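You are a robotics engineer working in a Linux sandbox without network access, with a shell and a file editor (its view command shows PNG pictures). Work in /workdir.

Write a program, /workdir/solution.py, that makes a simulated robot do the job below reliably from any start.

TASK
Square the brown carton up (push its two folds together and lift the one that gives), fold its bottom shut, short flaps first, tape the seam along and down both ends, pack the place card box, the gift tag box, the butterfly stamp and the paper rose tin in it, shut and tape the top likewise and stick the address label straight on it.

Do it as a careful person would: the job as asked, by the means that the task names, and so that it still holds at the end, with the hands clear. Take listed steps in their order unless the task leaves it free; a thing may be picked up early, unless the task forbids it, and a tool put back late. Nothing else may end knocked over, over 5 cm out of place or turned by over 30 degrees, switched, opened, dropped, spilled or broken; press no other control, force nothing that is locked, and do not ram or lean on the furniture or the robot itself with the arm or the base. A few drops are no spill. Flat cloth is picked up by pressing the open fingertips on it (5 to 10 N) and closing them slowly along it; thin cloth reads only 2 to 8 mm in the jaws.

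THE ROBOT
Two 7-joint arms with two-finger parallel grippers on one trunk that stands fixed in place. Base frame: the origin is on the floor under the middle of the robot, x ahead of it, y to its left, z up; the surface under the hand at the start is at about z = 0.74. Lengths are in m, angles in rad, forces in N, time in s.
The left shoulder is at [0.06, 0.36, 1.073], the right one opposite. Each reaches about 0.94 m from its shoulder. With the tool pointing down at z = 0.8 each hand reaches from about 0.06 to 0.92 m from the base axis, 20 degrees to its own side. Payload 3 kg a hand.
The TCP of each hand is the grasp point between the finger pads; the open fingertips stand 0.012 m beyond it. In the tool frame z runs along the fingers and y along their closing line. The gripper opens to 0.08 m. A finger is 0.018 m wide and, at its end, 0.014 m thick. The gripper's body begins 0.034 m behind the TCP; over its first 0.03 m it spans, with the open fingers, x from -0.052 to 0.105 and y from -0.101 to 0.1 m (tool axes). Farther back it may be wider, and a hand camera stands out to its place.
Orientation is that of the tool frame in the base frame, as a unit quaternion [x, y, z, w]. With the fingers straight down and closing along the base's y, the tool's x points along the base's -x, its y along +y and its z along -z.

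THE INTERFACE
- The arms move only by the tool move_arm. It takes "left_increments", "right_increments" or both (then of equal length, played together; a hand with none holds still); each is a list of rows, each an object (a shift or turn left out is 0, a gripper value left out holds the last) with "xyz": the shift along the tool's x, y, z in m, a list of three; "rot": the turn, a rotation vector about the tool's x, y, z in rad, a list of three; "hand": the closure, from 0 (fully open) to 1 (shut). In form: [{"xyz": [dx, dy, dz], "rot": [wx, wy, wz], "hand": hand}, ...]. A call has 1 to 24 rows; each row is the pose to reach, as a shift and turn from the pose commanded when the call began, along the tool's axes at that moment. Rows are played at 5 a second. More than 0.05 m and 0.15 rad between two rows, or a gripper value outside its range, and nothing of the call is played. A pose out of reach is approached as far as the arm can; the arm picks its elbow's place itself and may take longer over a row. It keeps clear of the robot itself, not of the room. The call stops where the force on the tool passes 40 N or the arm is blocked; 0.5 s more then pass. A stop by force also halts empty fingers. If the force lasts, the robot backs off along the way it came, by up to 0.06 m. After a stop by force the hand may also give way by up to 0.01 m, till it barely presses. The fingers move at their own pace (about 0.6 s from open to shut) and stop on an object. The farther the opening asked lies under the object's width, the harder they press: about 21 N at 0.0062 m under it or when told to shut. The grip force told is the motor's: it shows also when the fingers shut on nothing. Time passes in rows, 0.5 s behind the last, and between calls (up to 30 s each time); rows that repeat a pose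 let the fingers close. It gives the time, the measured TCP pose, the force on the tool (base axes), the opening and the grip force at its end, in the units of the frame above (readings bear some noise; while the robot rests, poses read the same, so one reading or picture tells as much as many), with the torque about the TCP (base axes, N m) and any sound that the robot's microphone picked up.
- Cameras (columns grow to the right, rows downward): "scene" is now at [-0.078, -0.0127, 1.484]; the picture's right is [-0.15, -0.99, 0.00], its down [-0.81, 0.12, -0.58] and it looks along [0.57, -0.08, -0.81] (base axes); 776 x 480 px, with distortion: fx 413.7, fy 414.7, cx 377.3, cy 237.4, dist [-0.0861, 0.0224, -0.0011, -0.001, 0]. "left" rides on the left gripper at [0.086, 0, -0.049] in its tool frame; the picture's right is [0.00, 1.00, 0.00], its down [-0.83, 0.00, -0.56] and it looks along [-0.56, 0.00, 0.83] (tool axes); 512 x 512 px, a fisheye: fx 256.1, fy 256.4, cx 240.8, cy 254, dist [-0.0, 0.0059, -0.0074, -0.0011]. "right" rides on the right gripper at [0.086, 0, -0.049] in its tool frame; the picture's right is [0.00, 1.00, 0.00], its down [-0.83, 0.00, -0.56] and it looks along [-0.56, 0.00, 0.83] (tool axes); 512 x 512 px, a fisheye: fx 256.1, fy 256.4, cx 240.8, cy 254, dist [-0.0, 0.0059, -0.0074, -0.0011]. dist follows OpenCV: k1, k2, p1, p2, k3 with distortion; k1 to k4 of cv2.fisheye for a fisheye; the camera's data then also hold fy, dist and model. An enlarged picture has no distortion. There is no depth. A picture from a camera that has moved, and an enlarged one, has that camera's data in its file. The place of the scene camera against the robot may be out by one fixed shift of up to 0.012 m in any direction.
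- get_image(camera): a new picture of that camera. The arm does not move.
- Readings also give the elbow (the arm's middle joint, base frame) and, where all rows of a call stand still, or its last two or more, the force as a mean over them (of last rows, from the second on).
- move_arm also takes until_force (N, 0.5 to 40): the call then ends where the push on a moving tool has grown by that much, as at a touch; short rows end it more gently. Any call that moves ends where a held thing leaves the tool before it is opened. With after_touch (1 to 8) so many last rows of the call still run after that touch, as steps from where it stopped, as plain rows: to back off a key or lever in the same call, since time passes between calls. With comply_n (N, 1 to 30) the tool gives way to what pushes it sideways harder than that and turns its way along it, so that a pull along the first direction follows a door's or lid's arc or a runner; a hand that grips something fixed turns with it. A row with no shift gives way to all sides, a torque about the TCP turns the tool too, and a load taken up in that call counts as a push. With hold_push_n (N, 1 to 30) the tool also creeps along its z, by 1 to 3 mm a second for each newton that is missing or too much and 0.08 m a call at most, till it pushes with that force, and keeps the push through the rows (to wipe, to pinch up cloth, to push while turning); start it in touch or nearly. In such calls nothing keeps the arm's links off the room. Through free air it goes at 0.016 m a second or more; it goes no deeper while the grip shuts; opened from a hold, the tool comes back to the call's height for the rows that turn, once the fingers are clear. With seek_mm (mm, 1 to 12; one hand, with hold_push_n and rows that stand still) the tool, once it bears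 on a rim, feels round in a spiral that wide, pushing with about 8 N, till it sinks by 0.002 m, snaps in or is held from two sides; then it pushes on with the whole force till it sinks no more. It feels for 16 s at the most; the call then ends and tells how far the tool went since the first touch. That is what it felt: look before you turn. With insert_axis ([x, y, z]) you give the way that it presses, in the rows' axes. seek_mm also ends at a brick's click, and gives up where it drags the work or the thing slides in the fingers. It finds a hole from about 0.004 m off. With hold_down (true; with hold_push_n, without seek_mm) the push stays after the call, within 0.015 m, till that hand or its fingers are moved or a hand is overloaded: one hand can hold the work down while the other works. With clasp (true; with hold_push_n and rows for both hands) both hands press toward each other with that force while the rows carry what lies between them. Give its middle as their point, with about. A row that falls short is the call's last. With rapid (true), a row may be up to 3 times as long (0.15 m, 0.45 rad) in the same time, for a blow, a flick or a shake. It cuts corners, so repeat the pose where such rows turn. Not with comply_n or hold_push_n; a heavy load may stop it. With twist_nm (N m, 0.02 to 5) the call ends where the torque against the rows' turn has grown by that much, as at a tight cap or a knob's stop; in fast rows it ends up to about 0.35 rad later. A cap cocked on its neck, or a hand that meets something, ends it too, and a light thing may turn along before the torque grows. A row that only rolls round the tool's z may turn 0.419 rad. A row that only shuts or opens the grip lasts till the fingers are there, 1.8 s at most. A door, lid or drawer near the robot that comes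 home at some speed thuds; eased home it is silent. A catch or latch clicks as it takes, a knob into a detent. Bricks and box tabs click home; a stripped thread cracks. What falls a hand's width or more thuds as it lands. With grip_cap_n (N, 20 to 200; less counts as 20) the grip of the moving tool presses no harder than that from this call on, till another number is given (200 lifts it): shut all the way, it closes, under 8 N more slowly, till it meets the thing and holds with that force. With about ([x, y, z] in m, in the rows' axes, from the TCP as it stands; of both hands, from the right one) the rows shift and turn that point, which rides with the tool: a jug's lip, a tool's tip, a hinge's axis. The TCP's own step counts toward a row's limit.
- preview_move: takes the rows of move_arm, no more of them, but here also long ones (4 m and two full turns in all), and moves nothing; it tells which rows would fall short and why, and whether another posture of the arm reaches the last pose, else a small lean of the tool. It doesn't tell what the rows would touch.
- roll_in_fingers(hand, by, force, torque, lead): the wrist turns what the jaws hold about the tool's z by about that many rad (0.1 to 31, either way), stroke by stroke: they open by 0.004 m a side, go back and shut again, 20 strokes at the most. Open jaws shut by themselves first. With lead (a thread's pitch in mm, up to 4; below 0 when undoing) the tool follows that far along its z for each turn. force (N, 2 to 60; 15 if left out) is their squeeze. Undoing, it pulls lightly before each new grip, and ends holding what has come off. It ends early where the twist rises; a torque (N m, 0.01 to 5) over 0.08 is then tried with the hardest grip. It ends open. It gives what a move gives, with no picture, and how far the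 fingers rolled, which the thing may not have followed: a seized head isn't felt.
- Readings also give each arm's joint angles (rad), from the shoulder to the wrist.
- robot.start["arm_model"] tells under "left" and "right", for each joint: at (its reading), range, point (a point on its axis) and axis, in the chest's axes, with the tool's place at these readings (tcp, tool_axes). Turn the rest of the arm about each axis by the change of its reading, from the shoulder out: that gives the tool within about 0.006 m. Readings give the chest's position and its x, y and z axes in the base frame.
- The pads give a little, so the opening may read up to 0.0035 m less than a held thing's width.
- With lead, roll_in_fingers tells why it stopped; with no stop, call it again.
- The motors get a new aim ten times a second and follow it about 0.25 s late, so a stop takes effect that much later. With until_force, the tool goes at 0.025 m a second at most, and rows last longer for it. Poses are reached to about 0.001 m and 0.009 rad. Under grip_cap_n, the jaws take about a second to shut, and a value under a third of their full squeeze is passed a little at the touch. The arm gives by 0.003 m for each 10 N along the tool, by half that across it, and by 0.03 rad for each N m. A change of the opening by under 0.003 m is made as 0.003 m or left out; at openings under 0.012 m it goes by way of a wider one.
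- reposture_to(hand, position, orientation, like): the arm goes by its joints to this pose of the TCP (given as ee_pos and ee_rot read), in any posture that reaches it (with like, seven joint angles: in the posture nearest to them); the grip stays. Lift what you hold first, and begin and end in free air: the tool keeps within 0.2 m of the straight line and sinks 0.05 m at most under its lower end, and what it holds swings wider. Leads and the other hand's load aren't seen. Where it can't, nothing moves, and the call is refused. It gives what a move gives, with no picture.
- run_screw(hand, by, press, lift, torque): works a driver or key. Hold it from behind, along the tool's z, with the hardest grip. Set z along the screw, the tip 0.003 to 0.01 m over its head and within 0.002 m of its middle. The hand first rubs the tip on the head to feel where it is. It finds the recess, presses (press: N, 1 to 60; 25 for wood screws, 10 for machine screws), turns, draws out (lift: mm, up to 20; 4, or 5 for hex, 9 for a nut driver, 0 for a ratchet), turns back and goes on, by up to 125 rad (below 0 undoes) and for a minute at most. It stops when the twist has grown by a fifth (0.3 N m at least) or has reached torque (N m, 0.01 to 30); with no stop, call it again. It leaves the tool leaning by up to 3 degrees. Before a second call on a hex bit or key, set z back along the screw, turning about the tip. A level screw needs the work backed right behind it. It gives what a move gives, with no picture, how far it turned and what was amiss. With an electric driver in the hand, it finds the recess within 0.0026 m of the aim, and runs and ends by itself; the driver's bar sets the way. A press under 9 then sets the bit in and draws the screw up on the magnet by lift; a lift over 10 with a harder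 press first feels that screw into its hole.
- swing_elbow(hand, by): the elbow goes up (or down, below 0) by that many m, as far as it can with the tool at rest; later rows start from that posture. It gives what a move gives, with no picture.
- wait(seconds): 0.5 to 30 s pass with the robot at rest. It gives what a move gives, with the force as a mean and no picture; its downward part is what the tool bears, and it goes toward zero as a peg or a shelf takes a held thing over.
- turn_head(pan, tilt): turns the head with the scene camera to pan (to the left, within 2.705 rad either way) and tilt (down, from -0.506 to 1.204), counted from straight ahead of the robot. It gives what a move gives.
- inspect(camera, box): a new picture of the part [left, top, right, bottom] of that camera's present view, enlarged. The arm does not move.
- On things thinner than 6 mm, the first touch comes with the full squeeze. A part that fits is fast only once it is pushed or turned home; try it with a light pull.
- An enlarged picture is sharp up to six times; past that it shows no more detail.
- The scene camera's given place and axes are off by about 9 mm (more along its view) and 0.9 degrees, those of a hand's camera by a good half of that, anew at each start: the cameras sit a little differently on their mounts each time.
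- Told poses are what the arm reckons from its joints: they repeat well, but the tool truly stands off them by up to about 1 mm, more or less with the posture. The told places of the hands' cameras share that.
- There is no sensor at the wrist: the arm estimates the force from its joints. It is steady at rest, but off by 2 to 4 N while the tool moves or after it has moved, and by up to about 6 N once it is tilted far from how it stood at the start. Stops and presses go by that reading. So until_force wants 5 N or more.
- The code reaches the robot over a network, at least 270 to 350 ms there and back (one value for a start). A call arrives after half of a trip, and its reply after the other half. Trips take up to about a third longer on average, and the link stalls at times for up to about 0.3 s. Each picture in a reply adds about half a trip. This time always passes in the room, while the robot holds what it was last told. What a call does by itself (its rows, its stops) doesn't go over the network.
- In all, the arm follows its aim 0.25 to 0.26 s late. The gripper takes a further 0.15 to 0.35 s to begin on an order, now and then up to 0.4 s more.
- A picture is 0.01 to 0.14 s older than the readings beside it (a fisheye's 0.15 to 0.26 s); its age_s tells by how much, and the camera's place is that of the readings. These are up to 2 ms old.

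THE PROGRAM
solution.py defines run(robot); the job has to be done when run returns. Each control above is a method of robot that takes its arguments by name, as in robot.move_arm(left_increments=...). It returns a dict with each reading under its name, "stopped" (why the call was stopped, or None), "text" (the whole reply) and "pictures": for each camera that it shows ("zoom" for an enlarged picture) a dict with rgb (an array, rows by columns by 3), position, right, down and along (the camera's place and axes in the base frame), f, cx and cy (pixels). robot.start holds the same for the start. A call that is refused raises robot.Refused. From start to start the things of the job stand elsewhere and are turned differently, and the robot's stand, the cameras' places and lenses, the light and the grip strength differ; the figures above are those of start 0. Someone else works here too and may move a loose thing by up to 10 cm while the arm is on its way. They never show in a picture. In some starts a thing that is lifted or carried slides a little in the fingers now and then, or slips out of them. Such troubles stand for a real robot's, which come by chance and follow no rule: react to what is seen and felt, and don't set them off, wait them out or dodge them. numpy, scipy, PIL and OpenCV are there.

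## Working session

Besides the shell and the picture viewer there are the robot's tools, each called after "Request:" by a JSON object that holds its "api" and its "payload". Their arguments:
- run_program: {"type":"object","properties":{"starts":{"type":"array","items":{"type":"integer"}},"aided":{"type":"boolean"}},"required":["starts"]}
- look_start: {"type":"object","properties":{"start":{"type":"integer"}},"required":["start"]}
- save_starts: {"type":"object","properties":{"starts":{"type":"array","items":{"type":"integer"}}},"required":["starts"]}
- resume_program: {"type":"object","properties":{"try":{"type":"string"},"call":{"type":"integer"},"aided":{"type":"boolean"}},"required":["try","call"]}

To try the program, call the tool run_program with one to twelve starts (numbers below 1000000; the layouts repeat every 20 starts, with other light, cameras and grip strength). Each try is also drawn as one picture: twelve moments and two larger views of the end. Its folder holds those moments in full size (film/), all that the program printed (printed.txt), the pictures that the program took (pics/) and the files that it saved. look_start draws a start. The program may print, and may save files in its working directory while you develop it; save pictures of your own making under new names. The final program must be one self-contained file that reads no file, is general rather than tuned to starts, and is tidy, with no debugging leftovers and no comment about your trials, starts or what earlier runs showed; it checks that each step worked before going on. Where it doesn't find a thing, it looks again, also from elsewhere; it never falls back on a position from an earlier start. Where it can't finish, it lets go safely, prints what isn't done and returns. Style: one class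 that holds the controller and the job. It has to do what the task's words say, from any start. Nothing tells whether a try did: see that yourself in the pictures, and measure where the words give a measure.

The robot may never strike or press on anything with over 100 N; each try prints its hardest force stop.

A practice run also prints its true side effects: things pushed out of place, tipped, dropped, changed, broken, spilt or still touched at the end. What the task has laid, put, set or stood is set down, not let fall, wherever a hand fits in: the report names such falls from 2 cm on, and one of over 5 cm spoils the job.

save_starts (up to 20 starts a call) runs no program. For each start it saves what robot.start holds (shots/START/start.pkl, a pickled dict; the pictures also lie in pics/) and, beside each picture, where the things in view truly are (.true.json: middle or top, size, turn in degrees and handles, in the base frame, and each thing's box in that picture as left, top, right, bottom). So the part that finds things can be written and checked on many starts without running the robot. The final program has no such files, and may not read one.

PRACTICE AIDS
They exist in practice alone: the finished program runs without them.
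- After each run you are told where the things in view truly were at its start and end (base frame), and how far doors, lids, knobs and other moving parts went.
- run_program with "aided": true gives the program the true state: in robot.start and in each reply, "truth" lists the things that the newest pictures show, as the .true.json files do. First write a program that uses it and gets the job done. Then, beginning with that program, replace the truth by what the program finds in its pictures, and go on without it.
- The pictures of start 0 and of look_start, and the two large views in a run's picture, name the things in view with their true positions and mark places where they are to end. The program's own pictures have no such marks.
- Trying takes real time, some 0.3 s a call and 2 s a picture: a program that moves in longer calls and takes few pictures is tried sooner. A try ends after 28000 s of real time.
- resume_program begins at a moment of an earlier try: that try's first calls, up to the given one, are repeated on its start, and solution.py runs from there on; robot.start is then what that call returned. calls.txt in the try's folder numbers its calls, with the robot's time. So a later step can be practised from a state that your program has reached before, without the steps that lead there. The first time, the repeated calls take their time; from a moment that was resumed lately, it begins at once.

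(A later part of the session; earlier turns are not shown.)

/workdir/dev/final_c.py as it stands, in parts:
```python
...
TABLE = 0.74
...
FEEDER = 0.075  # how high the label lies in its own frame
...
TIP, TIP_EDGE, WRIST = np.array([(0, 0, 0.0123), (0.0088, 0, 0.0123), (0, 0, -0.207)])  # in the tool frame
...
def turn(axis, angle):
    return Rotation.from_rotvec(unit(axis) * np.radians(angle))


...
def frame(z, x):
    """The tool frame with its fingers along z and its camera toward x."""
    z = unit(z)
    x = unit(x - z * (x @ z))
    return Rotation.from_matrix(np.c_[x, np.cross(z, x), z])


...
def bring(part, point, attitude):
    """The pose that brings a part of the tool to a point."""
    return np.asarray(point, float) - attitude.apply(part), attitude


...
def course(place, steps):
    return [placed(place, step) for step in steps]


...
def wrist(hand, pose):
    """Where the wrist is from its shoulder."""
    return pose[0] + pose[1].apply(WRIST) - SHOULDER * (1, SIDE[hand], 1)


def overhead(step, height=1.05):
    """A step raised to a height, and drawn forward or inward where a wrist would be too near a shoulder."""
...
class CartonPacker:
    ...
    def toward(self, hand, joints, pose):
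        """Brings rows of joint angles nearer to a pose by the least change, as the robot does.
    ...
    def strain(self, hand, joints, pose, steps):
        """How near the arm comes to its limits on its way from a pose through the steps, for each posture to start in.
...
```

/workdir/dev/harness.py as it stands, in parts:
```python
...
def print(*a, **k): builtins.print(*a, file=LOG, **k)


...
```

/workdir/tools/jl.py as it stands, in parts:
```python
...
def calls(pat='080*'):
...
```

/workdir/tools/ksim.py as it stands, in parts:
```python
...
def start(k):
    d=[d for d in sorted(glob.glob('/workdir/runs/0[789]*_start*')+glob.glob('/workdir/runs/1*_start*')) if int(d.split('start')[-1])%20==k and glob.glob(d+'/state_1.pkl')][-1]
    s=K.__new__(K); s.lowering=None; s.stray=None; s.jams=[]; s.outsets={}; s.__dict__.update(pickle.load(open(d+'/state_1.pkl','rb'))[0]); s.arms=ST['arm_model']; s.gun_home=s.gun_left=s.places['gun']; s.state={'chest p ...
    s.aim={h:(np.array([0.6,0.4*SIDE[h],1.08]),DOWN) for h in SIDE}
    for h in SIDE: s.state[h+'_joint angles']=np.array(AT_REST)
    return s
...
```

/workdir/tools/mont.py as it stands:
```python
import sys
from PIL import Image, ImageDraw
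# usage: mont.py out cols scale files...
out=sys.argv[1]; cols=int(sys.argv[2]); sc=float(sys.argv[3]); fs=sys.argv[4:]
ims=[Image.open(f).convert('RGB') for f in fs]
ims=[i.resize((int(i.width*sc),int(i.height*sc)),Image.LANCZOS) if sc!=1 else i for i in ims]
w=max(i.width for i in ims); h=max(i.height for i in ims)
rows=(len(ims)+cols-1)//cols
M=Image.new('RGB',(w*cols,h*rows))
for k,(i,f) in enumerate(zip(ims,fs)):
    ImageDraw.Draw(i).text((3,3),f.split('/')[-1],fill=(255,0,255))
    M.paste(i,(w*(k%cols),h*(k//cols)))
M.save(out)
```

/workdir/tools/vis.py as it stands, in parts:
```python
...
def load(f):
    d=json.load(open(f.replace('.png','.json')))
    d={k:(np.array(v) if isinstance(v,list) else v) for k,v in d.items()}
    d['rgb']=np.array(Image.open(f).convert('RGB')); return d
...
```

View /workdir/runs/127_start280/film.png

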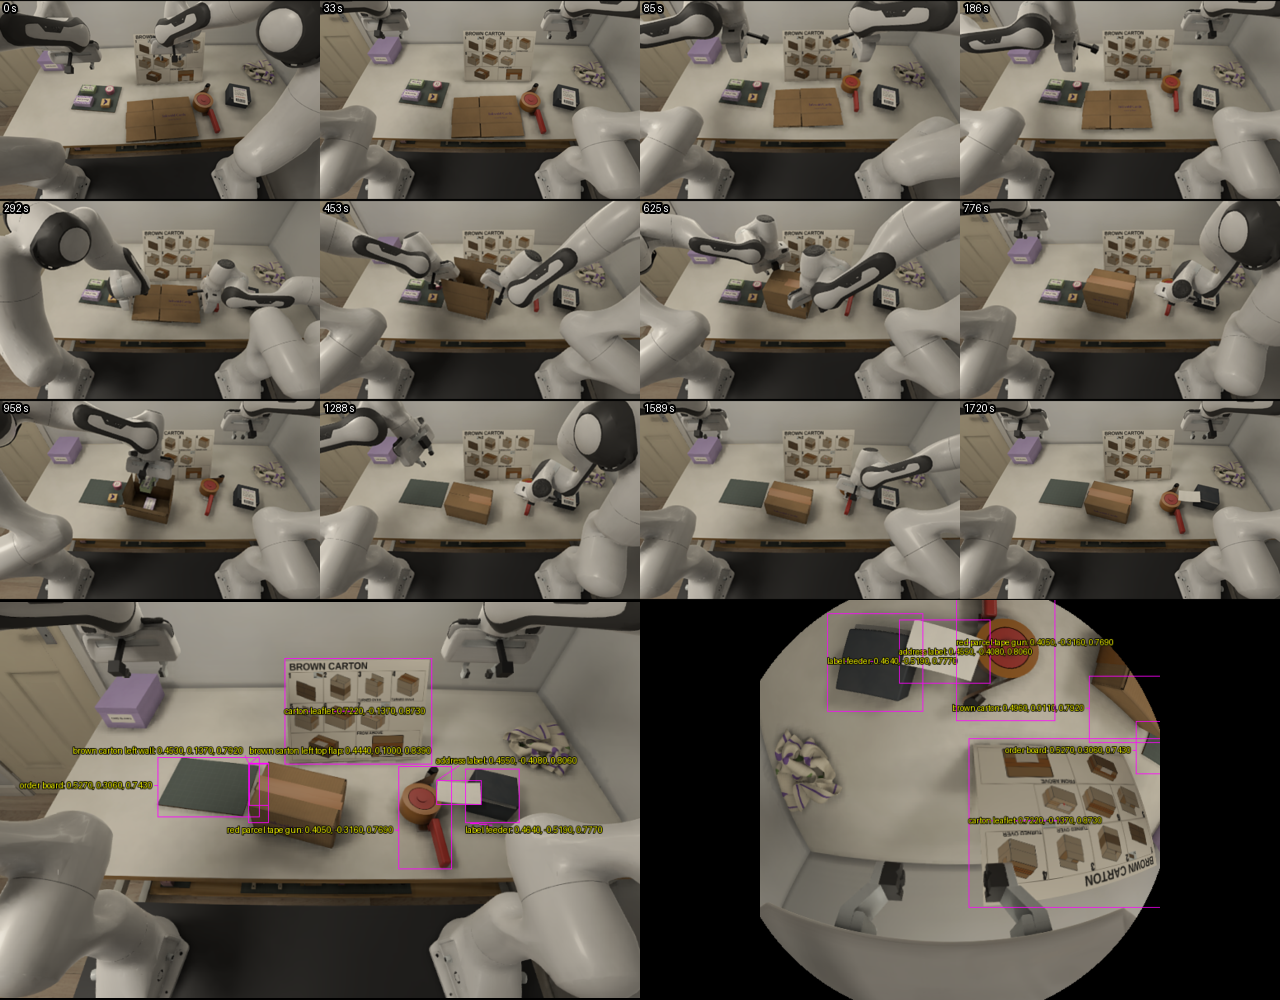

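```bash
cd /workdir; ls runs/127_start280; ls runs/127_start280/film; sed -n '700,748p' runs/127_start280/calls.txt | tr '\n' ';' | cut -c1-1600; echo; ls runs/127_start280/pics | grep png | tail -24 | tr '\n' ' '; python3 - <<'E'
import json,glob
for f in sorted(glob.glob('/workdir/runs/127_start280/pics/*.json'))[-24:]:
    j=json.load(open(f)); print(f[-18:], {k:([round(x,3) for x in v] if isinstance(v,list) else v) for k,v in j.items() if k in('position','time_s','along')})
E
```

```text
calls.txt
film
film.png
pics
printed.txt
solution.py
00_0s.png
01_33s.png
02_85s.png
03_186s.png
04_292s.png
05_453s.png
06_625s.png
07_776s.png
08_958s.png
09_1288s.png
10_1589s.png
11_1720s.png
700 1511.2 s reposture_to;701 1513.0 s move_arm;702 1514.6 s move_arm;703 1515.6 s move_arm;704 1516.6 s move_arm;705 1517.6 s move_arm;706 1518.5 s move_arm;707 1519.5 s move_arm;708 1520.5 s move_arm;709 1525.3 s move_arm;710 1531.0 s move_arm;711 1533.2 s move_arm;712 1534.2 s move_arm;713 1535.2 s move_arm;714 1536.1 s move_arm;715 1539.7 s move_arm;716 1542.3 s move_arm;717 1544.0 s reposture_to;718 1545.6 s move_arm;719 1550.0 s move_arm;720 1555.0 s move_arm;721 1557.4 s move_arm;722 1558.9 s move_arm;723 1560.9 s move_arm;724 1563.3 s move_arm;725 1565.8 s reposture_to;726 1566.8 s move_arm;727 1568.8 s move_arm;728 1572.4 s reposture_to;729 1574.9 s move_arm;730 1575.2 s get_image;731 1577.9 s move_arm;732 1580.8 s move_arm;733 1581.1 s inspect;734 1581.7 s inspect;735 1584.9 s move_arm;736 1585.2 s get_image;737 1586.7 s move_arm;738 1589.3 s move_arm;739 1589.6 s get_image;740 1591.9 s move_arm;741 1596.5 s move_arm;742 1598.5 s move_arm;743 1599.5 s move_arm;744 1601.9 s move_arm;745 1603.9 s move_arm;746 1604.2 s inspect;747 1608.4 s reposture_to;748 1610.4 s move_arm;

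733_zoom.png 745_zoom.png 748_right.png 752_zoom.png 755_zoom.png 758_right.png 761_right.png 796_right.png 799_zoom.png 800_zoom.png 802_right.png 806_right.png 813_zoom.png 816_right.png 819_right.png 829_right.png 840_right.png 844_zoom.png 848_scene.png 850_right.png 859_right.png 863_zoom.png 866_scene.png 868_right.png pics/733_zoom.json {'position': [-0.077, 0.0, 1.484], 'along': [0.583, -0.001, -0.813]}
pics/745_zoom.json {'position': [-0.077, -0.0, 1.484], 'along': [0.583, -0.001, -0.813]}
ics/748_right.json {'position': [0.351, -0.191, 0.995], 'along': [0.157, 0.539, -0.828]}
pics/752_zoom.json {'position': [-0.077, -0.0, 1.484], 'along': [0.583, -0.001, -0.813]}
pics/755_zoom.json {'position': [-0.077, -0.0, 1.484], 'along': [0.583, -0.001, -0.812]}
ics/758_right.json {'position': [0.511, -0.334, 0.956], 'along': [-0.005, 0.006, -1.0]}
ics/761_right.json {'position': [0.511, -0.333, 0.865], 'along': [-0.003, 0.005, -1.0]}
ics/796_right.json {'position': [0.353, -0.193, 0.993], 'along': [0.157, 0.54, -0.827]}
pics/799_zoom.json {'position': [-0.077, -0.0, 1.484], 'along': [0.583, -0.001, -0.813]}
pics/800_zoom.json {'position': [-0.077, -0.0, 1.484], 'along': [0.583, -0.001, -0.813]}
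ics/802_right.json {'position': [0.39, -0.281, 0.946], 'along': [0.299, -0.133, -0.945]}
ics/806_right.json {'position': [0.395, -0.285, 0.855], 'along': [0.299, -0.135, -0.945]}
pics/813_zoom.json {'position': [-0.077, -0.0, 1.484], 'along': [0.583, -0.001, -0.813]}
ics/816_right.json {'position': [0.28, -0.328, 0.946], 'along': [0.319, -0.067, -0.946]}
ics/819_right.json {'position': [0.281, -0.332, 0.856], 'along': [0.319, -0.069, -0.945]}
ics/829_right.json {'position': [0.325, -0.562, 0.91], 'along': [0.624, 0.387, -0.679]}
ics/840_right.json {'position': [0.327, -0.564, 0.911], 'along': [0.624, 0.386, -0.679]}
pics/844_zoom.json {'position': [-0.077, -0.0, 1.484], 'along': [0.583, -0.001, -0.813]}
ics/848_scene.json {'position': [-0.077, -0.0, 1.484], 'along': [0.583, -0.001, -0.813]}
ics/850_right.json {'position': [0.411, -0.52, 1.108], 'along': [0.56, 0.001, -0.828]}
ics/859_right.json {'position': [0.328, -0.565, 0.91], 'along': [0.627, 0.384, -0.678]}
pics/863_zoom.json {'position': [-0.077, -0.0, 1.484], 'along': [0.583, -0.001, -0.813]}
ics/866_scene.json {'position': [-0.077, -0.0, 1.484], 'along': [0.583, -0.001, -0.813]}
ics/868_right.json {'position': [0.411, -0.521, 1.109], 'along': [0.562, -0.001, -0.827]}
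```

```bash
cd /workdir; P=runs/127_start280/pics; python3 tools/mont.py m.png 3 0.8 $P/813_zoom.png $P/816_right.png $P/819_right.png $P/829_right.png $P/840_right.png $P/844_zoom.png; grep -n "def at_label" -A14 src/30_poses.py
```

```text
123:    def at_label(hand, along, height):
124-        """The fingertips over the label's middle line, slanting so that they close across its faces.
125-
126-        The left hand comes in askew, which keeps its wrist off the right shoulder."""
127-        part, skew = (TIP - 0.007 * X, -30) if hand == 'left' else (TIP, 0)
128-        return {hand: bring(part, (along, 0, FEEDER + height), turn(Y, 55) * turn(Z, skew) * frame(X, -Y))}
129-
130-    @staticmethod
131-    def on_label(hand, along, height, tilt=0):
132-        """The fingertips on the label's middle line, the hand leaning out over its free end."""
133-        return {hand: bring(TIP, (along, 0, FEEDER + height), turn(Y, tilt) * frame(-Z, X))}
134-
135-    def with_roller(self, along, height, lean):
136-        """The right hand with the gun's roller over the seam, at a distance right of the middle."""
137-        gun = turn(X, lean) * Rotation.from_matrix(np.c_[-Z, Y, X])
```

View /workdir/m.png

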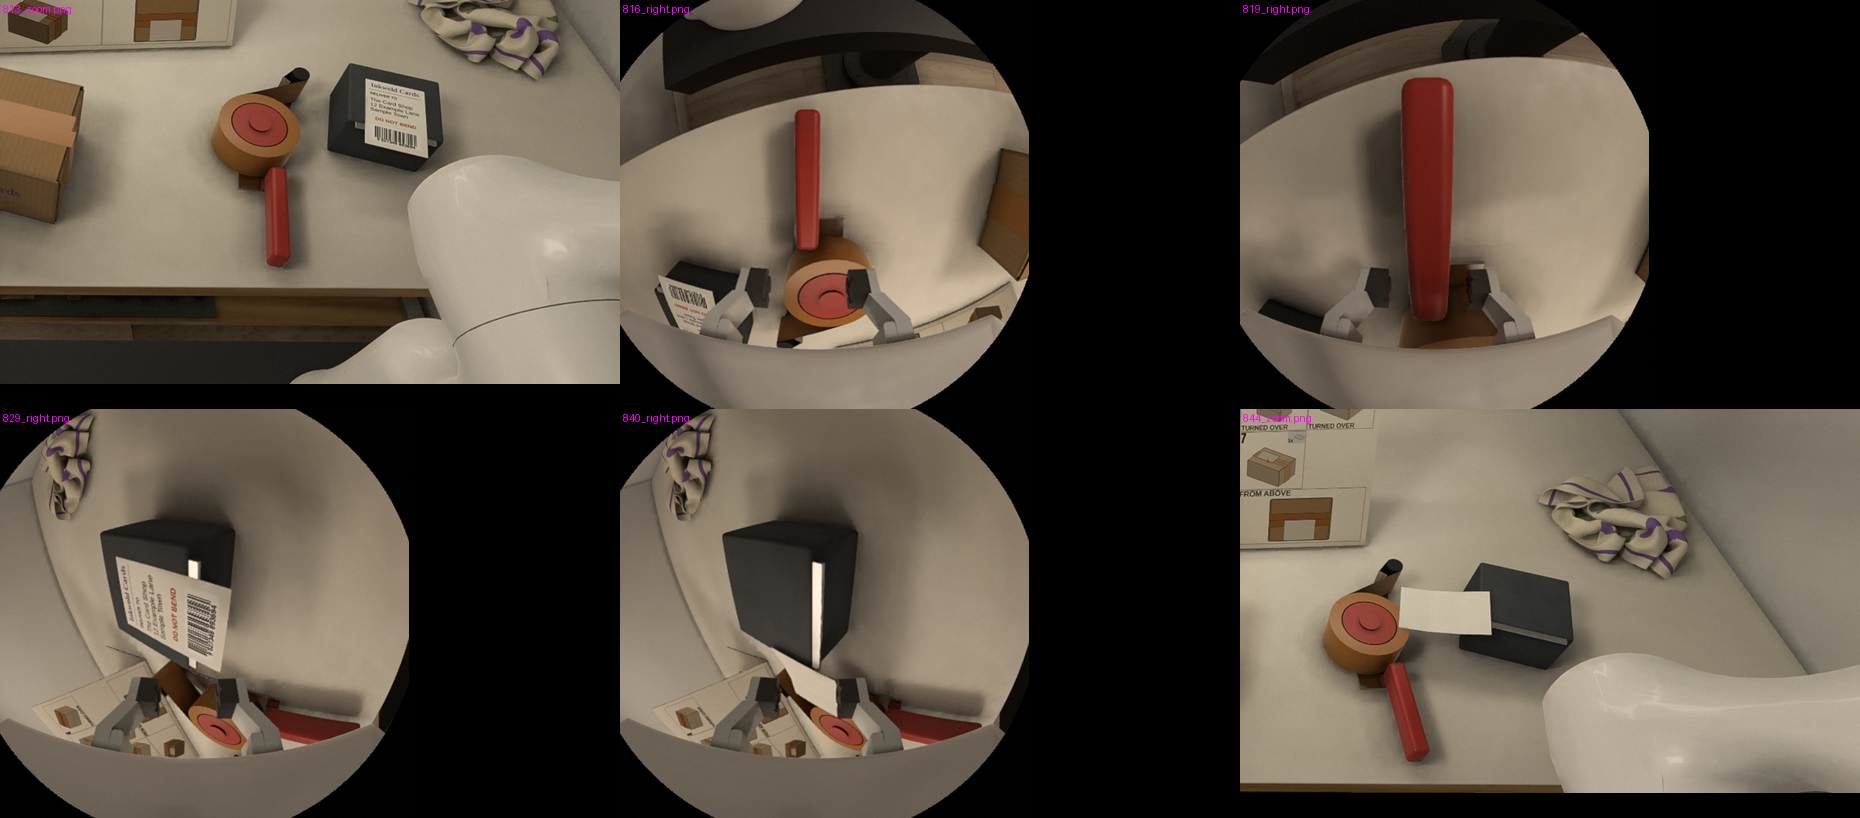

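```bash
cd /workdir; cat > solution.py <<'E'
import numpy as np
def run(robot):
    s = robot.start
    print({k: v for k, v in s.items() if k.startswith('right')})
    r = robot.wait(seconds=0.5)
    print({k: v for k, v in r.items() if k.startswith('right')})
    robot.get_image(camera='right')
    robot.turn_head(pan=-0.7, tilt=1.0)
    robot.get_image(camera='scene')
    r = robot.move_arm(right_increments=[{'hand': 1}] * 4)
    print(r['text'][:900])
    robot.get_image(camera='right')
    robot.get_image(camera='scene')
E
```

```text
(no output)
```

Request:
{"api": "resume_program", "payload": {"try": "runs/127_start280", "call": 764}}

```text
start 280: the program ran to its end; ended at 1642 s after 7 calls; force stops 4, the hardest at 52 N; side effects: oc label is still touched; picture: runs/128_start280/film.png
truly, at the start (base frame, m): brown carton middle [0.365, 0.015, 0.742], turned -88.0 degrees; place card box middle [0.489, 0.374, 0.762], turned -8.0 degrees; brown carton inside top [0.32, 0.013, 0.818], turned -88.0 degrees; gift tag box middle [0.582, 0.364, 0.76], turned -8.0 degrees; butterfly stamp middle [0.471, 0.243, 0.759], turned -3.0 degrees; paper rose tin middle [0.564, 0.23, 0.762], turned -8.0 degrees; address label middle [0.439, -0.511, 0.815], turned -108.0 degrees; carton leaflet middle [0.714, -0.14, 0.873], turned -89.0 degrees; brown carton back top flap middle [0.458, -0.133, 0.751], turned to 0.0 degrees (shut 90.0, open 0.0); brown carton front top flap middle [0.453, 0.017, 0.742], turned to 0.0 degrees (shut 90.0, open 0.0); order board middle [0.527, 0.306, 0.743], turned -8.0 degrees; brown carton back wall middle [0.369, -0.135, 0.751], turned to 178.0 degrees (shut 90.0, open 0.0); brown carton left top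 flap middle [0.448, 0.052, 0.748], turned to 0.0 degrees (shut 90.0, open 0.0); red parcel tape gun middle [0.403, -0.317, 0.769], turned 3.0 degrees; brown carton left wall middle [0.363, 0.05, 0.748], turned to 2.0 degrees (shut 90.0, open 0.0); brown carton back bottom flap middle [0.28, -0.138, 0.751], turned to 0.0 degrees (shut 90.0, open 0.0)
truly, at the end (base frame, m): brown carton middle [0.498, 0.005, 0.792], turned -110.0 degrees; place card box middle [0.429, 0.025, 0.759], turned -110.0 degrees; brown carton inside top [0.426, 0.032, 0.748], turned -110.0 degrees; gift tag box middle [0.432, 0.025, 0.789], turned -110.0 degrees; butterfly stamp middle [0.46, 0.016, 0.816], turned 70.0 degrees; paper rose tin middle [0.404, 0.035, 0.819], turned 151.0 degrees; address label middle [0.439, -0.511, 0.831], turned -108.0 degrees; label feeder middle [0.463, -0.519, 0.777], turned -108.0 degrees; red parcel tape gun middle [0.447, -0.303, 0.769], turned -30.0 degrees; order board middle [0.527, 0.306, 0.743], turned -8.0 degrees; brown carton left top flap middle [0.452, 0.097, 0.84], turned to 88.7 degrees (shut 90.0, open 0.0); brown carton left wall middle [0.464, 0.134, 0.792], turned to 87.6 degrees (shut 90.0, open 0.0); tea towel middle [0.695, -0.786, 0.756], its own corners [[0.67, -0.713, 0.741], [0.567, -0.809, 0.741], [0.812, -0.839, 0.744], [0.743, -0.671, 0.742]], 28% lying open; brown carton right wall middle [0.386, -0.076, 0.792], turned to 87.6 degrees (shut 90.0, open 0.0)
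truly, parts that move: brown carton back top flap turns from 90 (shut) to 0 (open) degrees: 0 at the start, -88.2 to 90.3 on the way, 53.3 at the end; brown carton front top flap turns from 90 (shut) to 0 (open) degrees: 0 at the start, -87.1 to 90.3 on the way, 53.2 at the end; brown carton back wall turns from 90 (shut) to 0 (open) degrees: 178 at the start, 45.6 to 178 on the way, 92.4 at the end; brown carton left top flap turns from 90 (shut) to 0 (open) degrees: 0 at the start, -4.7 to 163.6 on the way, 88.7 at the end; brown carton left wall turns from 90 (shut) to 0 (open) degrees: 2 at the start, 2 to 134.4 on the way, 87.6 at the end; brown carton back bottom flap turns from 90 (shut) to 0 (open) degrees: 0 at the start, -0.3 to 90.3 on the way, 90 at the end; brown carton front bottom flap turns from 90 (shut) to 0 (open) degrees: 0 at the start, 0 to 90.3 on the way, 90 at the end; brown carton left bottom flap turns from 90 (shut) to 0 (open) degrees: 0 at the start, -0.4 to 169.3 on the way, 89.7 at the end
{'right_ee_pos': [0.3972, -0.4976, 0.8387], 'right_ee_rot': [-0.558, 0.773, -0.246, 0.176], 'right_force': [-0.2, 0.2, 1.4], 'right_ft_torque': [-0.06, 0.19, -0.09], 'right_finger_gap': 0.0121, 'right_gripper_force': 0.0, 'right_joint angles': [1.038, -0.548, -1.789, 2.786, -2.592, 0.38, 0.382], 'right_elbow': [0.038, -0.5559, 1.333], "right joints allow a turn about the tool's z of": [2.618, -4.538]}
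{'right_ee_pos': [0.3973, -0.4976, 0.8388], 'right_ee_rot': [-0.558, 0.773, -0.246, 0.177], 'right_force': [-0.1, 0.2, 1.0], 'right_mean force': [-0.14, 0.2, 1.19], 'right_ft_torque': [-0.1, 0.19, -0.05], 'right_finger_gap': 0.0121, 'right_gripper_force': 0.1, 'right_joint angles': [1.038, -0.548, -1.789, 2.784, -2.592, 0.38, 0.382], 'right_elbow': [0.038, -0.5559, 1.333]}
time_s: 1641.3
left_ee_pos: [0.5997, 0.3991, 1.0799]
left_ee_rot: [0.0, 1.0, 0.0, 0.002]
left_force: [1.3, -1.0, -2.1]
left_mean force: [0.99, -0.37, -1.97]
left_ft_torque: [0.14, 0.07, 0.37]
left_finger_gap: 0.0598
left_gripper_force: 0.0
left_joint angles: [-1.587, 0.569, 1.705, 2.046, -0.6, 1.241, 0.36]
left_elbow: [0.139, 0.522, 1.3449]
right_ee_pos: [0.397, -0.4977, 0.8392]
right_ee_rot: [-0.558, 0.773, -0.247, 0.176]
right_force: [0.4, -0.2, 1.0]
right_mean force: [0.13, 0.35, 2.39]
right_ft_torque: [-0.08, 0.23, -0.02]
right_finger_gap: 0.0004
right_gripper_force: 39.9
right_joint angles: [1.035, -0.548, -1.785, 2.786, -2.594, 0.38, 0.384]
right_elbow: [0.038, -0.5549, 1.3339]
right joints allow a turn about the tool's z of: [2.618, -4.538]
chest position: [0.0, -0.0, 1.0728]
chest axes: [[1.0, 0.0, 0.0], [0.0, 1.0, 0.0001], [0.0, -0.0001, 1.0]]
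head pan, tilt: [-0.698, 1.0]
stops
```

```bash
cd /workdir; ls runs/128_start280/pics runs/128_start280/film; tail -3 runs/128_start280/printed.txt; P=runs/128_start280/pics; python3 tools/mont.py m.png 2 1 $(ls $P/*.png | tail -4)
```

```text
runs/128_start280/film:
00_0s.png
01_55s.png
02_103s.png
03_170s.png
04_277s.png
05_428s.png
06_656s.png
07_809s.png
08_1000s.png
09_1236s.png
10_1525s.png
11_1642s.png

runs/128_start280/pics:
832_right.json
832_right.png
834_scene.json
834_scene.png
836_right.json
836_right.png
837_scene.json
837_scene.png
chest axes: [[1.0, 0.0, 0.0], [0.0, 1.0, 0.0001], [0.0, -0.0001, 1.0]]
head pan, tilt: [-0.698, 1.0]
stops
```

View /workdir/m.png

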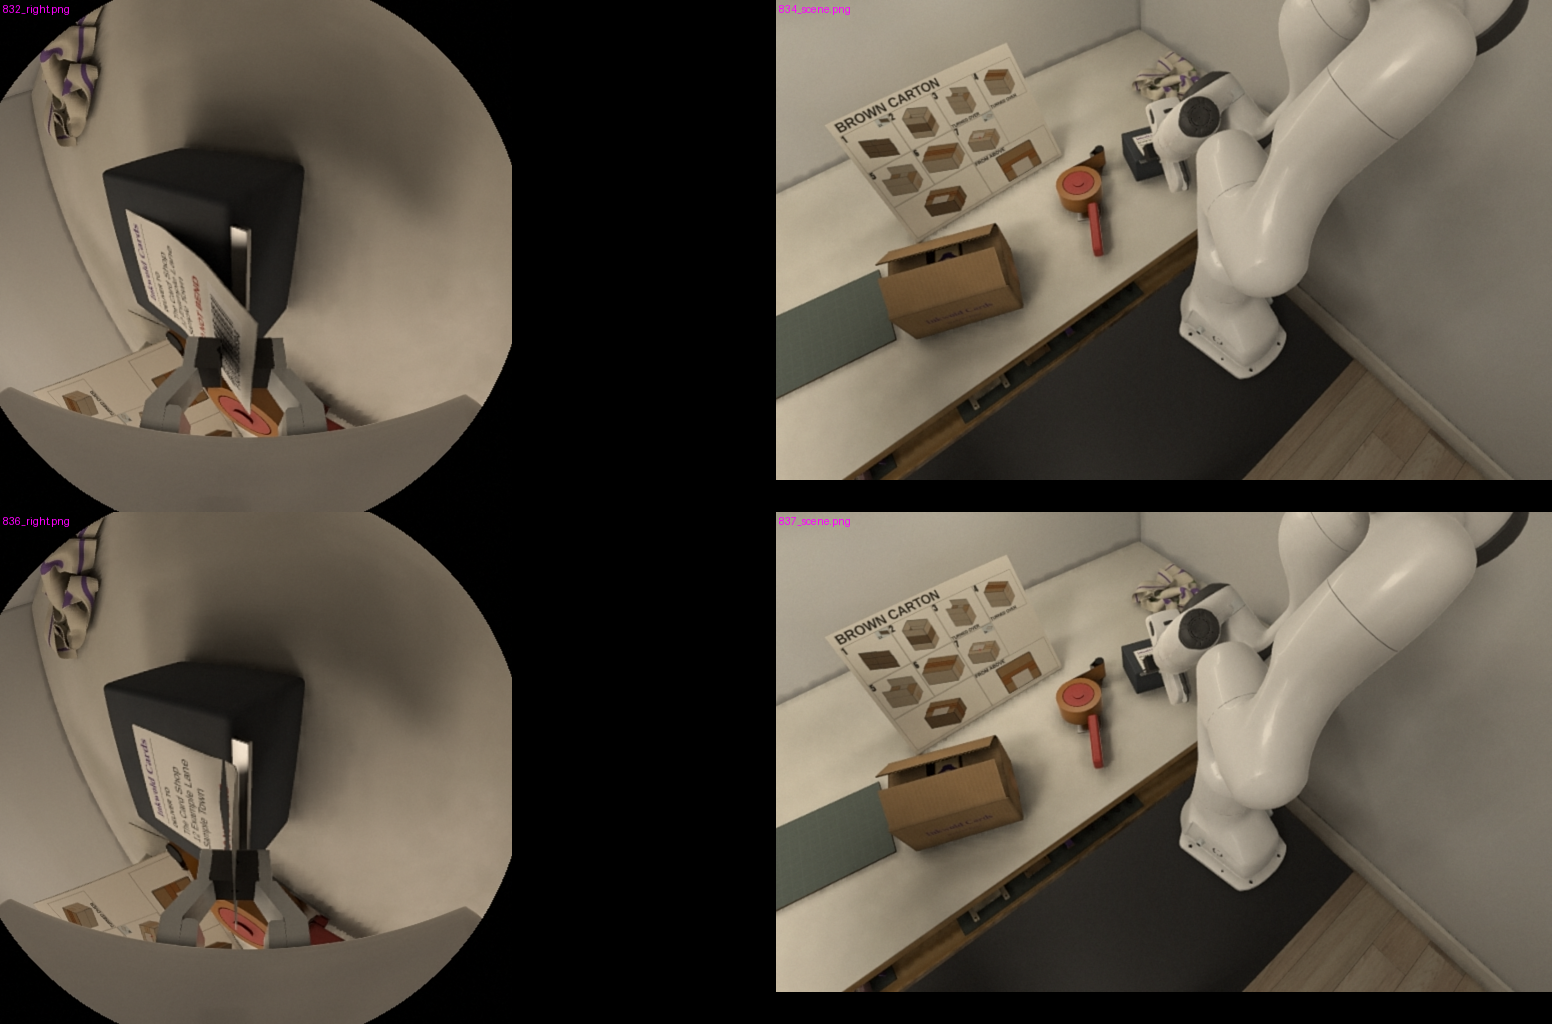

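```bash
cd /workdir; cat > solution.py <<'E'
import numpy as np
from scipy.spatial.transform import Rotation as R
def run(robot):
    s = robot.start
    robot.turn_head(pan=-0.9, tilt=1.1)
    r = robot.move_arm(right_increments=[{'hand': 1}] * 4)
    h = np.array([np.cos(np.radians(-18)), np.sin(np.radians(-18)), 0])
    a = -0.012 * h + np.array([0, 0, 0.018])
    back = R.from_quat(r['right_ee_rot']).inv()
    rows = [a * k / 5 for k in range(1, 6)] + [a + np.array([0, 0, 0.068 * k / 14]) for k in range(1, 15)]
    r = robot.move_arm(right_increments=[{'xyz': back.apply(x).tolist()} for x in rows])
    print(r['stopped'], r['time_s'], {k: v for k, v in r.items() if k.startswith('right')})
    robot.get_image(camera='scene')
    print(np.round(s['arm_model']['right']['range'], 2).tolist() if 'arm_model' in s else list(s))
E
grep -n "def wrist" -A8 src/00_head.py; grep -n "def cramp" -A14 src/25_room.py; grep -n "LEEWAY =\|AT_REST =" -A1 src/00_head.py
```

```text
114:def wrist(hand, pose):
115-    """Where the wrist is from its shoulder."""
116-    return pose[0] + pose[1].apply(WRIST) - SHOULDER * (1, SIDE[hand], 1)
117-
118-
119-def overhead(step, height=1.05):
120-    """A step raised to a height, and drawn forward or inward where a wrist would be too near a shoulder."""
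121-    raised = {}
122-    for hand, (point, attitude) in step.items():
60:    def cramp(steps, places, least):
61-        """By how much a wrist comes nearer to its shoulder than least, if the hands take the steps at each place."""
62-        origins, spins = places[:, 0] + 1j * places[:, 1], np.exp(1j * np.radians(places[:, 3]))
63-        spans = [np.abs(origins + spins * complex(*(point + attitude.apply(WRIST))[:2])
64-                        - complex(SHOULDER[0], SIDE[hand] * SHOULDER[1]))
65-                 for step in steps for hand, (point, attitude) in step.items()]
66-        return np.maximum(least - np.min(spans, axis=0), 0)
67-
68-    @staticmethod
69-    def roomiest(places, room, strain):
70-        """The place with the most room for the least strain. The last few millimetres of room count most."""
71-        return places[np.argmax(np.minimum(room, 0.02) + 4 * np.minimum(room - 0.008, 0) - strain)]
72-
73-    @staticmethod
74-    def grid(place, x, y, yaw):
259:AT_REST = (-1.58, 0.59, 1.7, 2.04, -0.62, 1.26, 0.37)
260:LEEWAY = 0.1
261-
```

Request:
{"api": "resume_program", "payload": {"try": "runs/127_start280", "call": 764}}

```text
start 280: the program ran to its end; ended at 1644 s after 4 calls; force stops 0; side effects: oc label is still touched; picture: runs/129_start280/film.png
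truly, at the start (base frame, m): brown carton middle [0.365, 0.015, 0.742], turned -88.0 degrees; place card box middle [0.489, 0.374, 0.762], turned -8.0 degrees; brown carton inside top [0.32, 0.013, 0.818], turned -88.0 degrees; gift tag box middle [0.582, 0.364, 0.76], turned -8.0 degrees; butterfly stamp middle [0.471, 0.243, 0.759], turned -3.0 degrees; paper rose tin middle [0.564, 0.23, 0.762], turned -8.0 degrees; address label middle [0.439, -0.511, 0.815], turned -108.0 degrees; carton leaflet middle [0.714, -0.14, 0.873], turned -89.0 degrees; brown carton back top flap middle [0.458, -0.133, 0.751], turned to 0.0 degrees (shut 90.0, open 0.0); brown carton front top flap middle [0.453, 0.017, 0.742], turned to 0.0 degrees (shut 90.0, open 0.0); order board middle [0.527, 0.306, 0.743], turned -8.0 degrees; brown carton back wall middle [0.369, -0.135, 0.751], turned to 178.0 degrees (shut 90.0, open 0.0); brown carton left top flap middle [0.448, 0.052, 0.748], turned to 0.0 degrees (shut 90.0, open 0.0); red parcel tape gun middle [0.403, -0.317, 0.769], turned 3.0 degrees; brown carton left wall middle [0.363, 0.05, 0.748], turned to 2.0 degrees (shut 90.0, open 0.0); brown carton back bottom flap middle [0.28, -0.138, 0.751], turned to 0.0 degrees (shut 90.0, open 0.0)
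truly, at the end (base frame, m): brown carton middle [0.498, 0.005, 0.792], turned -110.0 degrees; gift tag box middle [0.432, 0.025, 0.789], turned -110.0 degrees; butterfly stamp middle [0.46, 0.016, 0.816], turned 70.0 degrees; paper rose tin middle [0.404, 0.035, 0.819], turned 151.0 degrees; address label middle [0.408, -0.501, 0.882], turned -108.0 degrees; label feeder middle [0.462, -0.518, 0.777], turned -108.0 degrees; red parcel tape gun middle [0.447, -0.303, 0.769], turned -30.0 degrees; order board middle [0.527, 0.306, 0.743], turned -8.0 degrees; brown carton left top flap middle [0.452, 0.097, 0.84], turned to 88.7 degrees (shut 90.0, open 0.0); brown carton left wall middle [0.464, 0.134, 0.792], turned to 87.6 degrees (shut 90.0, open 0.0); brown carton right wall middle [0.386, -0.076, 0.792], turned to 87.6 degrees (shut 90.0, open 0.0)
truly, parts that move: brown carton back top flap turns from 90 (shut) to 0 (open) degrees: 0 at the start, 0 to 0 on the way, 0 at the end; brown carton front top flap turns from 90 (shut) to 0 (open) degrees: 0 at the start, 0 to 0 on the way, 0 at the end; brown carton back wall turns from 90 (shut) to 0 (open) degrees: 178 at the start, 178 to 178 on the way, 178 at the end; brown carton left top flap turns from 90 (shut) to 0 (open) degrees: 0 at the start, 0 to 88.7 on the way, 88.7 at the end; brown carton left wall turns from 90 (shut) to 0 (open) degrees: 2 at the start, 2 to 87.6 on the way, 87.6 at the end; brown carton back bottom flap turns from 90 (shut) to 0 (open) degrees: 0 at the start, 0 to 0 on the way, 0 at the end; brown carton right wall turns from 90 (shut) to 0 (open) degrees: 87.6 at the start, 87.6 to 87.6 on the way, 87.6 at the end
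None 1643.5 {'right_ee_pos': [0.3868, -0.4945, 0.9251], 'right_ee_rot': [-0.558, 0.773, -0.246, 0.176], 'right_force': [0.1, 0.1, 1.0], 'right_ft_torque': [-0.12, 0.18, -0.16], 'right_finger_gap': 0.0004, 'right_gripper_force': 39.9, 'right_joint angles': [0.272, -0.421, -1.026, 2.866, -2.215, 0.101, 0.127], 'right_elbow': [-0.008, -0.4519, 1.3789], "right joints allow a turn about the tool's z of": [0.175, -4.712]}
[[-2.86, 2.86], [-1.73, 1.73], [-2.86, 2.86], [0.1, 3.04], [-2.86, 2.86], [-0.58, 3.12], [-3.65, 2.08]]
```

```bash
cd /workdir; cat > tools/dur.py <<'E'
import sys
run,a,b=sys.argv[1],int(sys.argv[2]),int(sys.argv[3])
L=[l.split() for l in open(f'/workdir/runs/{run}/calls.txt') if l[0].isdigit()]
if a<0: a+=len(L); b+=len(L)
print(' '.join(f"{L[i][0]}:{L[i][3][:4]}:{float(L[i][1])-float(L[i-1][1]):.1f}" for i in range(a,b)))
E
python3 tools/dur.py 127_start280 756 772; for s in 281 283 286 289; do python3 tools/dur.py 127_start$s -62 -34; done; head -3 runs/127_start280/calls.txt
```

```text
757:move:2.4 758:repo:3.9 759:move:1.0 760:repo:5.2 761:move:2.6 762:get_:0.3 763:move:2.6 764:move:2.5 765:move:1.3 766:move:1.8 767:move:1.8 768:move:2.5 769:repo:5.1 770:move:0.9 771:repo:5.2 772:move:2.7
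512:repo:3.1 513:move:2.8 514:move:5.1 515:move:2.3 516:move:1.5 517:move:2.0 518:move:2.2 519:repo:3.1 520:move:1.1 521:move:2.1 522:repo:3.4 523:move:1.9 524:get_:0.4 525:move:2.7 526:move:2.9 527:insp:0.4 528:insp:0.6 529:insp:0.6 530:repo:4.6 531:move:2.3 532:get_:0.3 533:move:2.7 534:move:2.5 535:move:2.1 536:move:4.6 537:move:1.5 538:insp:0.3 539:repo:4.3
472:move:5.0 473:move:2.5 474:move:1.4 475:move:2.1 476:move:2.5 477:repo:3.2 478:move:1.0 479:move:2.1 480:repo:3.7 481:move:1.9 482:get_:0.4 483:move:2.7 484:repo:2.2 485:move:1.1 486:insp:0.3 487:insp:0.7 488:move:1.8 489:move:1.1 490:insp:0.3 491:move:1.9 492:move:1.1 493:repo:4.7 494:move:2.0 495:get_:0.4 496:move:2.7 497:move:2.0 498:move:2.1 499:move:4.6
481:move:2.4 482:move:1.6 483:move:2.1 484:move:2.4 485:repo:3.0 486:move:1.0 487:move:2.7 488:repo:4.3 489:move:1.8 490:get_:0.3 491:move:2.8 492:repo:2.8 493:move:1.0 494:insp:0.3 495:insp:0.6 496:move:1.9 497:move:1.0 498:insp:0.3 499:move:1.9 500:move:1.0 501:move:4.5 502:get_:0.3 503:move:2.6 504:move:2.0 505:move:2.0 506:move:4.7 507:move:2.1 508:insp:0.3
490:move:1.2 491:move:3.7 492:move:2.7 493:repo:2.0 494:move:3.8 495:move:5.1 496:move:2.4 497:move:1.6 498:move:2.0 499:move:2.5 500:repo:3.2 501:move:1.2 502:move:2.4 503:repo:3.9 504:move:1.9 505:get_:0.3 506:move:3.6 507:move:2.8 508:insp:0.4 509:insp:0.7 510:insp:0.6 511:repo:4.9 512:move:2.7 513:get_:0.3 514:move:2.6 515:move:2.3 516:move:2.0 517:move:4.7
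1 1.2 s turn_head
2 3.4 s move_arm
3 7.5 s reposture_to
```

```bash
cd /workdir; cp dev/final_c.py solution.py; ls shots | tr '\n' ' '; cat tools/off.py | head -30; grep -n "^WRIST\|^TIP\|^SHOULDER\|^FEEDER\|^LABEL_PLACE" src/00_head.py; sed -n 119,134p src/00_head.py
```

```text
0 1 10 11 12 13 14 15 16 17 18 19 2 3 4 5 6 7 8 9 import sys,glob,json,pickle,time
from PIL import Image
exec(''.join(open(f).read() for f in sorted(glob.glob('/workdir/src/*.py'))))
np.set_printoptions(precision=3,suppress=True,linewidth=200)
def packer(run,stage):
    s=CartonPacker.__new__(CartonPacker); s.held={}; s.shapes=[]; s.dir=glob.glob('/workdir/runs/%s*'%run)[0]
    d,_,s.truth=pickle.load(open(s.dir+'/state_%s.pkl'%stage,'rb')); s.__dict__.update(d); return s
def picture(s,name,camera='scene',attitude=None):
    f=glob.glob(s.dir+'/pics/%s*.png'%name)[0]; p=json.load(open(f[:-4]+'.json')); p={k:np.array(v) if isinstance(v,list) else v for k,v in p.items()}
    p['rgb']=np.array(Image.open(f).convert('RGB')); shift,spin=s.mounts[camera]
    if camera!='scene':
        M=np.c_[p['right'],p['down'],p['along']]@np.linalg.inv(np.array([[0,1,0],[-.83,0,-.56],[-.56,0,.83]]).T); shift=M@shift; p['attitude']=Rotation.from_matrix(M)
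    p['position']=p['position']+shift; p.update({a:spin.apply(p[a]) for a in AXES}); p['white']=s.whites[camera]; return p
def draw(s,p,pts,im=None,col=(0,255,0)):
    im=p['rgb'].copy() if im is None else im
    for c,r in s.project(p,pts).T: cv2.circle(im,(int(round(c)),int(round(r))),1,col,-1)
    return im
def save(ims,cols=2,sc=1):
    ims=[cv2.resize(i,None,fx=sc,fy=sc,interpolation=cv2.INTER_AREA) for i in ims]; h=max(i.shape[0] for i in ims); w=max(i.shape[1] for i in ims)
    M=np.zeros((h*-(-len(ims)//cols),w*cols,3),np.uint8)
    for k,i in enumerate(ims): M[k//cols*h:k//cols*h+i.shape[0],k%cols*w:k%cols*w+i.shape[1]]=i
    Image.fromarray(M).save('/tmp/m.png')
def fk(arms,h,q):
    arm=arms[h]; spin,shift,pts=np.eye(3),np.array([0,0,1.073]),[]
    for point,axis,a in zip(arm['point'],arm['axis'],np.array(q)-arm['at']):
        pts.append(shift+spin@point); spin=spin@Rotation.from_rotvec(a*unit(axis)).as_matrix(); shift=pts[-1]-spin@point
    return shift+spin@arm['tcp'],Rotation.from_matrix(spin@np.transpose(arm['tool_axes'])),np.array(pts)
20:SHOULDER = np.array([0.06, 0.36, 1.073])  # the left one
24:FEEDER = 0.075  # how high the label lies in its own frame
27:TIP, TIP_EDGE, WRIST = np.array([(0, 0, 0.0123), (0.0088, 0, 0.0123), (0, 0, -0.207)])  # in the tool frame
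256:LABEL_PLACE = np.array([0.038, 0, UPRIGHT + LID - FEEDER, 90])
def overhead(step, height=1.05):
    """A step raised to a height, and drawn forward or inward where a wrist would be too near a shoulder."""
    raised = {}
    for hand, (point, attitude) in step.items():
        x, y, _ = wrist(hand, (point, attitude))
        clear_x, clear_y = np.sqrt(np.maximum(0.36 ** 2 - np.square([y, x]), 0))
        forward, inward = max(clear_x - x, 0), max(clear_y - SIDE[hand] * y - 2 * SHOULDER[1], 0)
        raised[hand] = (point + (forward, SIDE[hand] * inward, max(height - point[2], 0)), attitude)
    return raised


def edge(start, end, z, drop=0.0, count=8):
    """Outline rows (point, outward normal, height of the face below) of an edge with the thing on its left."""
    (x0, y0), (x1, y1) = start, end
    normal = unit([y1 - y0, x0 - x1, 0])
    return np.array([[x0 + (x1 - x0) * t, y0 + (y1 - y0) * t, z, *normal, drop]
```

```bash
cd /workdir; cat > /tmp/lab.py <<'E'
exec(open('/workdir/tools/off.py').read())
import re
st=pickle.load(open('/workdir/shots/0/start.pkl','rb'))
s=CartonPacker.__new__(CartonPacker); s.state=st; s.arms=st['arm_model']; s.jams=[]; s.wall=-0.85
def atl(hand,along,height,skew,tilt=55):
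    return {hand: bring(TIP+0.007*np.sign(skew)*X, (along, 0, FEEDER + height), turn(Y, tilt) * turn(Z, skew) * frame(X, -Y))}
def best(hand,place,skew,tilt=55):
    steps=course(place,[atl(hand,*row,skew,tilt) for row in ((-0.054,0.046),(-0.054, -0.004), (-0.036, -0.004), (-0.036, 0.014), (-0.048, 0.032), (-0.048, 0.1))])
    pose=overhead(steps[0])[hand]; steps=[{hand:pose},*steps,overhead(steps[-1])]
    low,high=np.transpose(s.arms[hand]['range'])
    P=np.random.default_rng(0).uniform(low,high,(300,7))
    for _ in range(25): P,l=s.toward(hand,np.clip(P,low,high),pose)
    P=P[(l.min(1)>0)&(l[:,-1]>0.9)]
    return (s.strain(hand,P,pose,steps).min() if len(P) else 99), np.linalg.norm(wrist(hand,steps[2][hand]))
for k in range(20):
    t=[json.load(open(f)) for f in glob.glob(f'/workdir/shots/{k}/**/*scene*.true.json',recursive=True)][0]
    t=t if isinstance(t,list) else t.get('things',t)
    lab=[x for x in t if 'address label' in x['name']][0]
    place=np.array([*lab['middle'][:2],TABLE,lab['turn_deg']+90 if 'turn_deg' in lab else [v for kk,v in lab.items() if 'turn' in kk][0]+90])
    L=best('left',place,-30)
    print(k,place[[0,1,3]],'L %.1f %.2f'%L,' R',' | '.join('%d: %.1f %.2f'%(sk,*best('right',place,sk)) for sk in(-30,0,30)))
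E
python3 /tmp/lab.py
```

```text
Traceback (most recent call last):
  File "/tmp/lab.py", line 19, in <module>
    place=np.array([*lab['middle'][:2],TABLE,lab['turn_deg']+90 if 'turn_deg' in lab else [v for kk,v in lab.items() if 'turn' in kk][0]+90])
                     ~~~^^^^^^^^^^
KeyError: 'middle'
```

```bash
cd /workdir; python3 - <<'E'
import json,glob
t=json.load(open(glob.glob('/workdir/shots/0/**/*scene*.true.json',recursive=True)[0]))
t=t if isinstance(t,list) else t.get('things',t)
print([x for x in t if 'address label' in x['name']][0])
E
```

```text
{'name': 'address label', 'centre': [0.439, -0.511, 0.815], 'size': [0.076, 0.114, 0.0], 'yaw': -108.0, 'tilt': 0, 'foot_top_z': [0.814, 0.816], 'box': [545, 179, 585, 223]}
```

```bash
cd /workdir; sed -i "s/place=np.array(.*/place=np.array([*lab['centre'][:2],TABLE,lab['yaw']+90])/" /tmp/lab.py; python3 /tmp/lab.py
```

```text
0 [  0.439  -0.511 -18.   ] L 9.4 0.77  R -30: 0.6 0.27 | 0: 1.4 0.24 | 30: 1.1 0.29
1 [  0.504  -0.389 -40.   ] L 1.0 0.69  R -30: 0.0 0.43 | 0: 0.1 0.33 | 30: 0.7 0.27
2 [ 0.543 -0.468  1.   ] L 5.7 0.80  R -30: 0.0 0.33 | 0: 0.1 0.33 | 30: 0.1 0.40
3 [ 0.58 -0.53 36.  ] L 12.0 0.97  R -30: 0.1 0.39 | 0: 0.0 0.47 | 30: 0.0 0.58
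4 [ 0.627 -0.475 31.   ] L 99.0 0.92  R -30: 0.1 0.40 | 0: 0.0 0.47 | 30: 0.0 0.57
5 [  0.433  -0.347 -38.   ] L 1.1 0.62  R -30: 0.1 0.38 | 0: 1.1 0.27 | 30: 3.8 0.21
6 [  0.587  -0.505 -34.   ] L 99.0 0.83  R -30: 0.0 0.46 | 0: 0.0 0.39 | 30: 0.1 0.37
7 [ 0.544 -0.435  0.   ] L 7.9 0.77  R -30: 0.0 0.34 | 0: 0.2 0.32 | 30: 0.1 0.38
8 [ 0.521 -0.468  7.   ] L 5.3 0.80  R -30: 0.1 0.30 | 0: 0.3 0.32 | 30: 0.1 0.40
9 [ 0.521 -0.459 22.   ] L 12.0 0.84  R -30: 0.3 0.30 | 0: 0.3 0.35 | 30: 0.0 0.44
10 [ 0.406 -0.306  8.   ] L 0.3 0.62  R -30: 3.9 0.24 | 0: 3.6 0.19 | 30: 4.5 0.23
11 [  0.632  -0.492 -22.   ] L 99.0 0.84  R -30: 0.0 0.47 | 0: 0.0 0.42 | 30: 0.0 0.43
12 [  0.476  -0.317 -15.   ] L 0.1 0.61  R -30: 0.1 0.35 | 0: 0.3 0.27 | 30: 1.2 0.25
13 [  0.459  -0.399 -25.   ] L 0.7 0.67  R -30: 0.2 0.34 | 0: 0.7 0.25 | 30: 1.3 0.24
14 [ 0.499 -0.448  8.   ] L 5.5 0.78  R -30: 0.1 0.28 | 0: 0.6 0.30 | 30: 0.2 0.37
15 [ 0.538 -0.516  9.   ] L 12.0 0.86  R -30: 0.1 0.33 | 0: 0.1 0.36 | 30: 0.0 0.45
16 [ 0.544 -0.335  0.   ] L 0.4 0.68  R -30: 0.1 0.36 | 0: 0.1 0.32 | 30: 0.4 0.34
17 [ 0.572 -0.517 15.   ] L 12.0 0.89  R -30: 0.1 0.36 | 0: 0.0 0.40 | 30: 0.0 0.49
18 [ 0.501 -0.527 20.   ] L 12.0 0.89  R -30: 0.3 0.30 | 0: 0.2 0.36 | 30: 0.0 0.47
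19 [ 0.468 -0.418 -4.   ] L 1.7 0.72  R -30: 0.5 0.28 | 0: 1.9 0.25 | 30: 1.2 0.30
```

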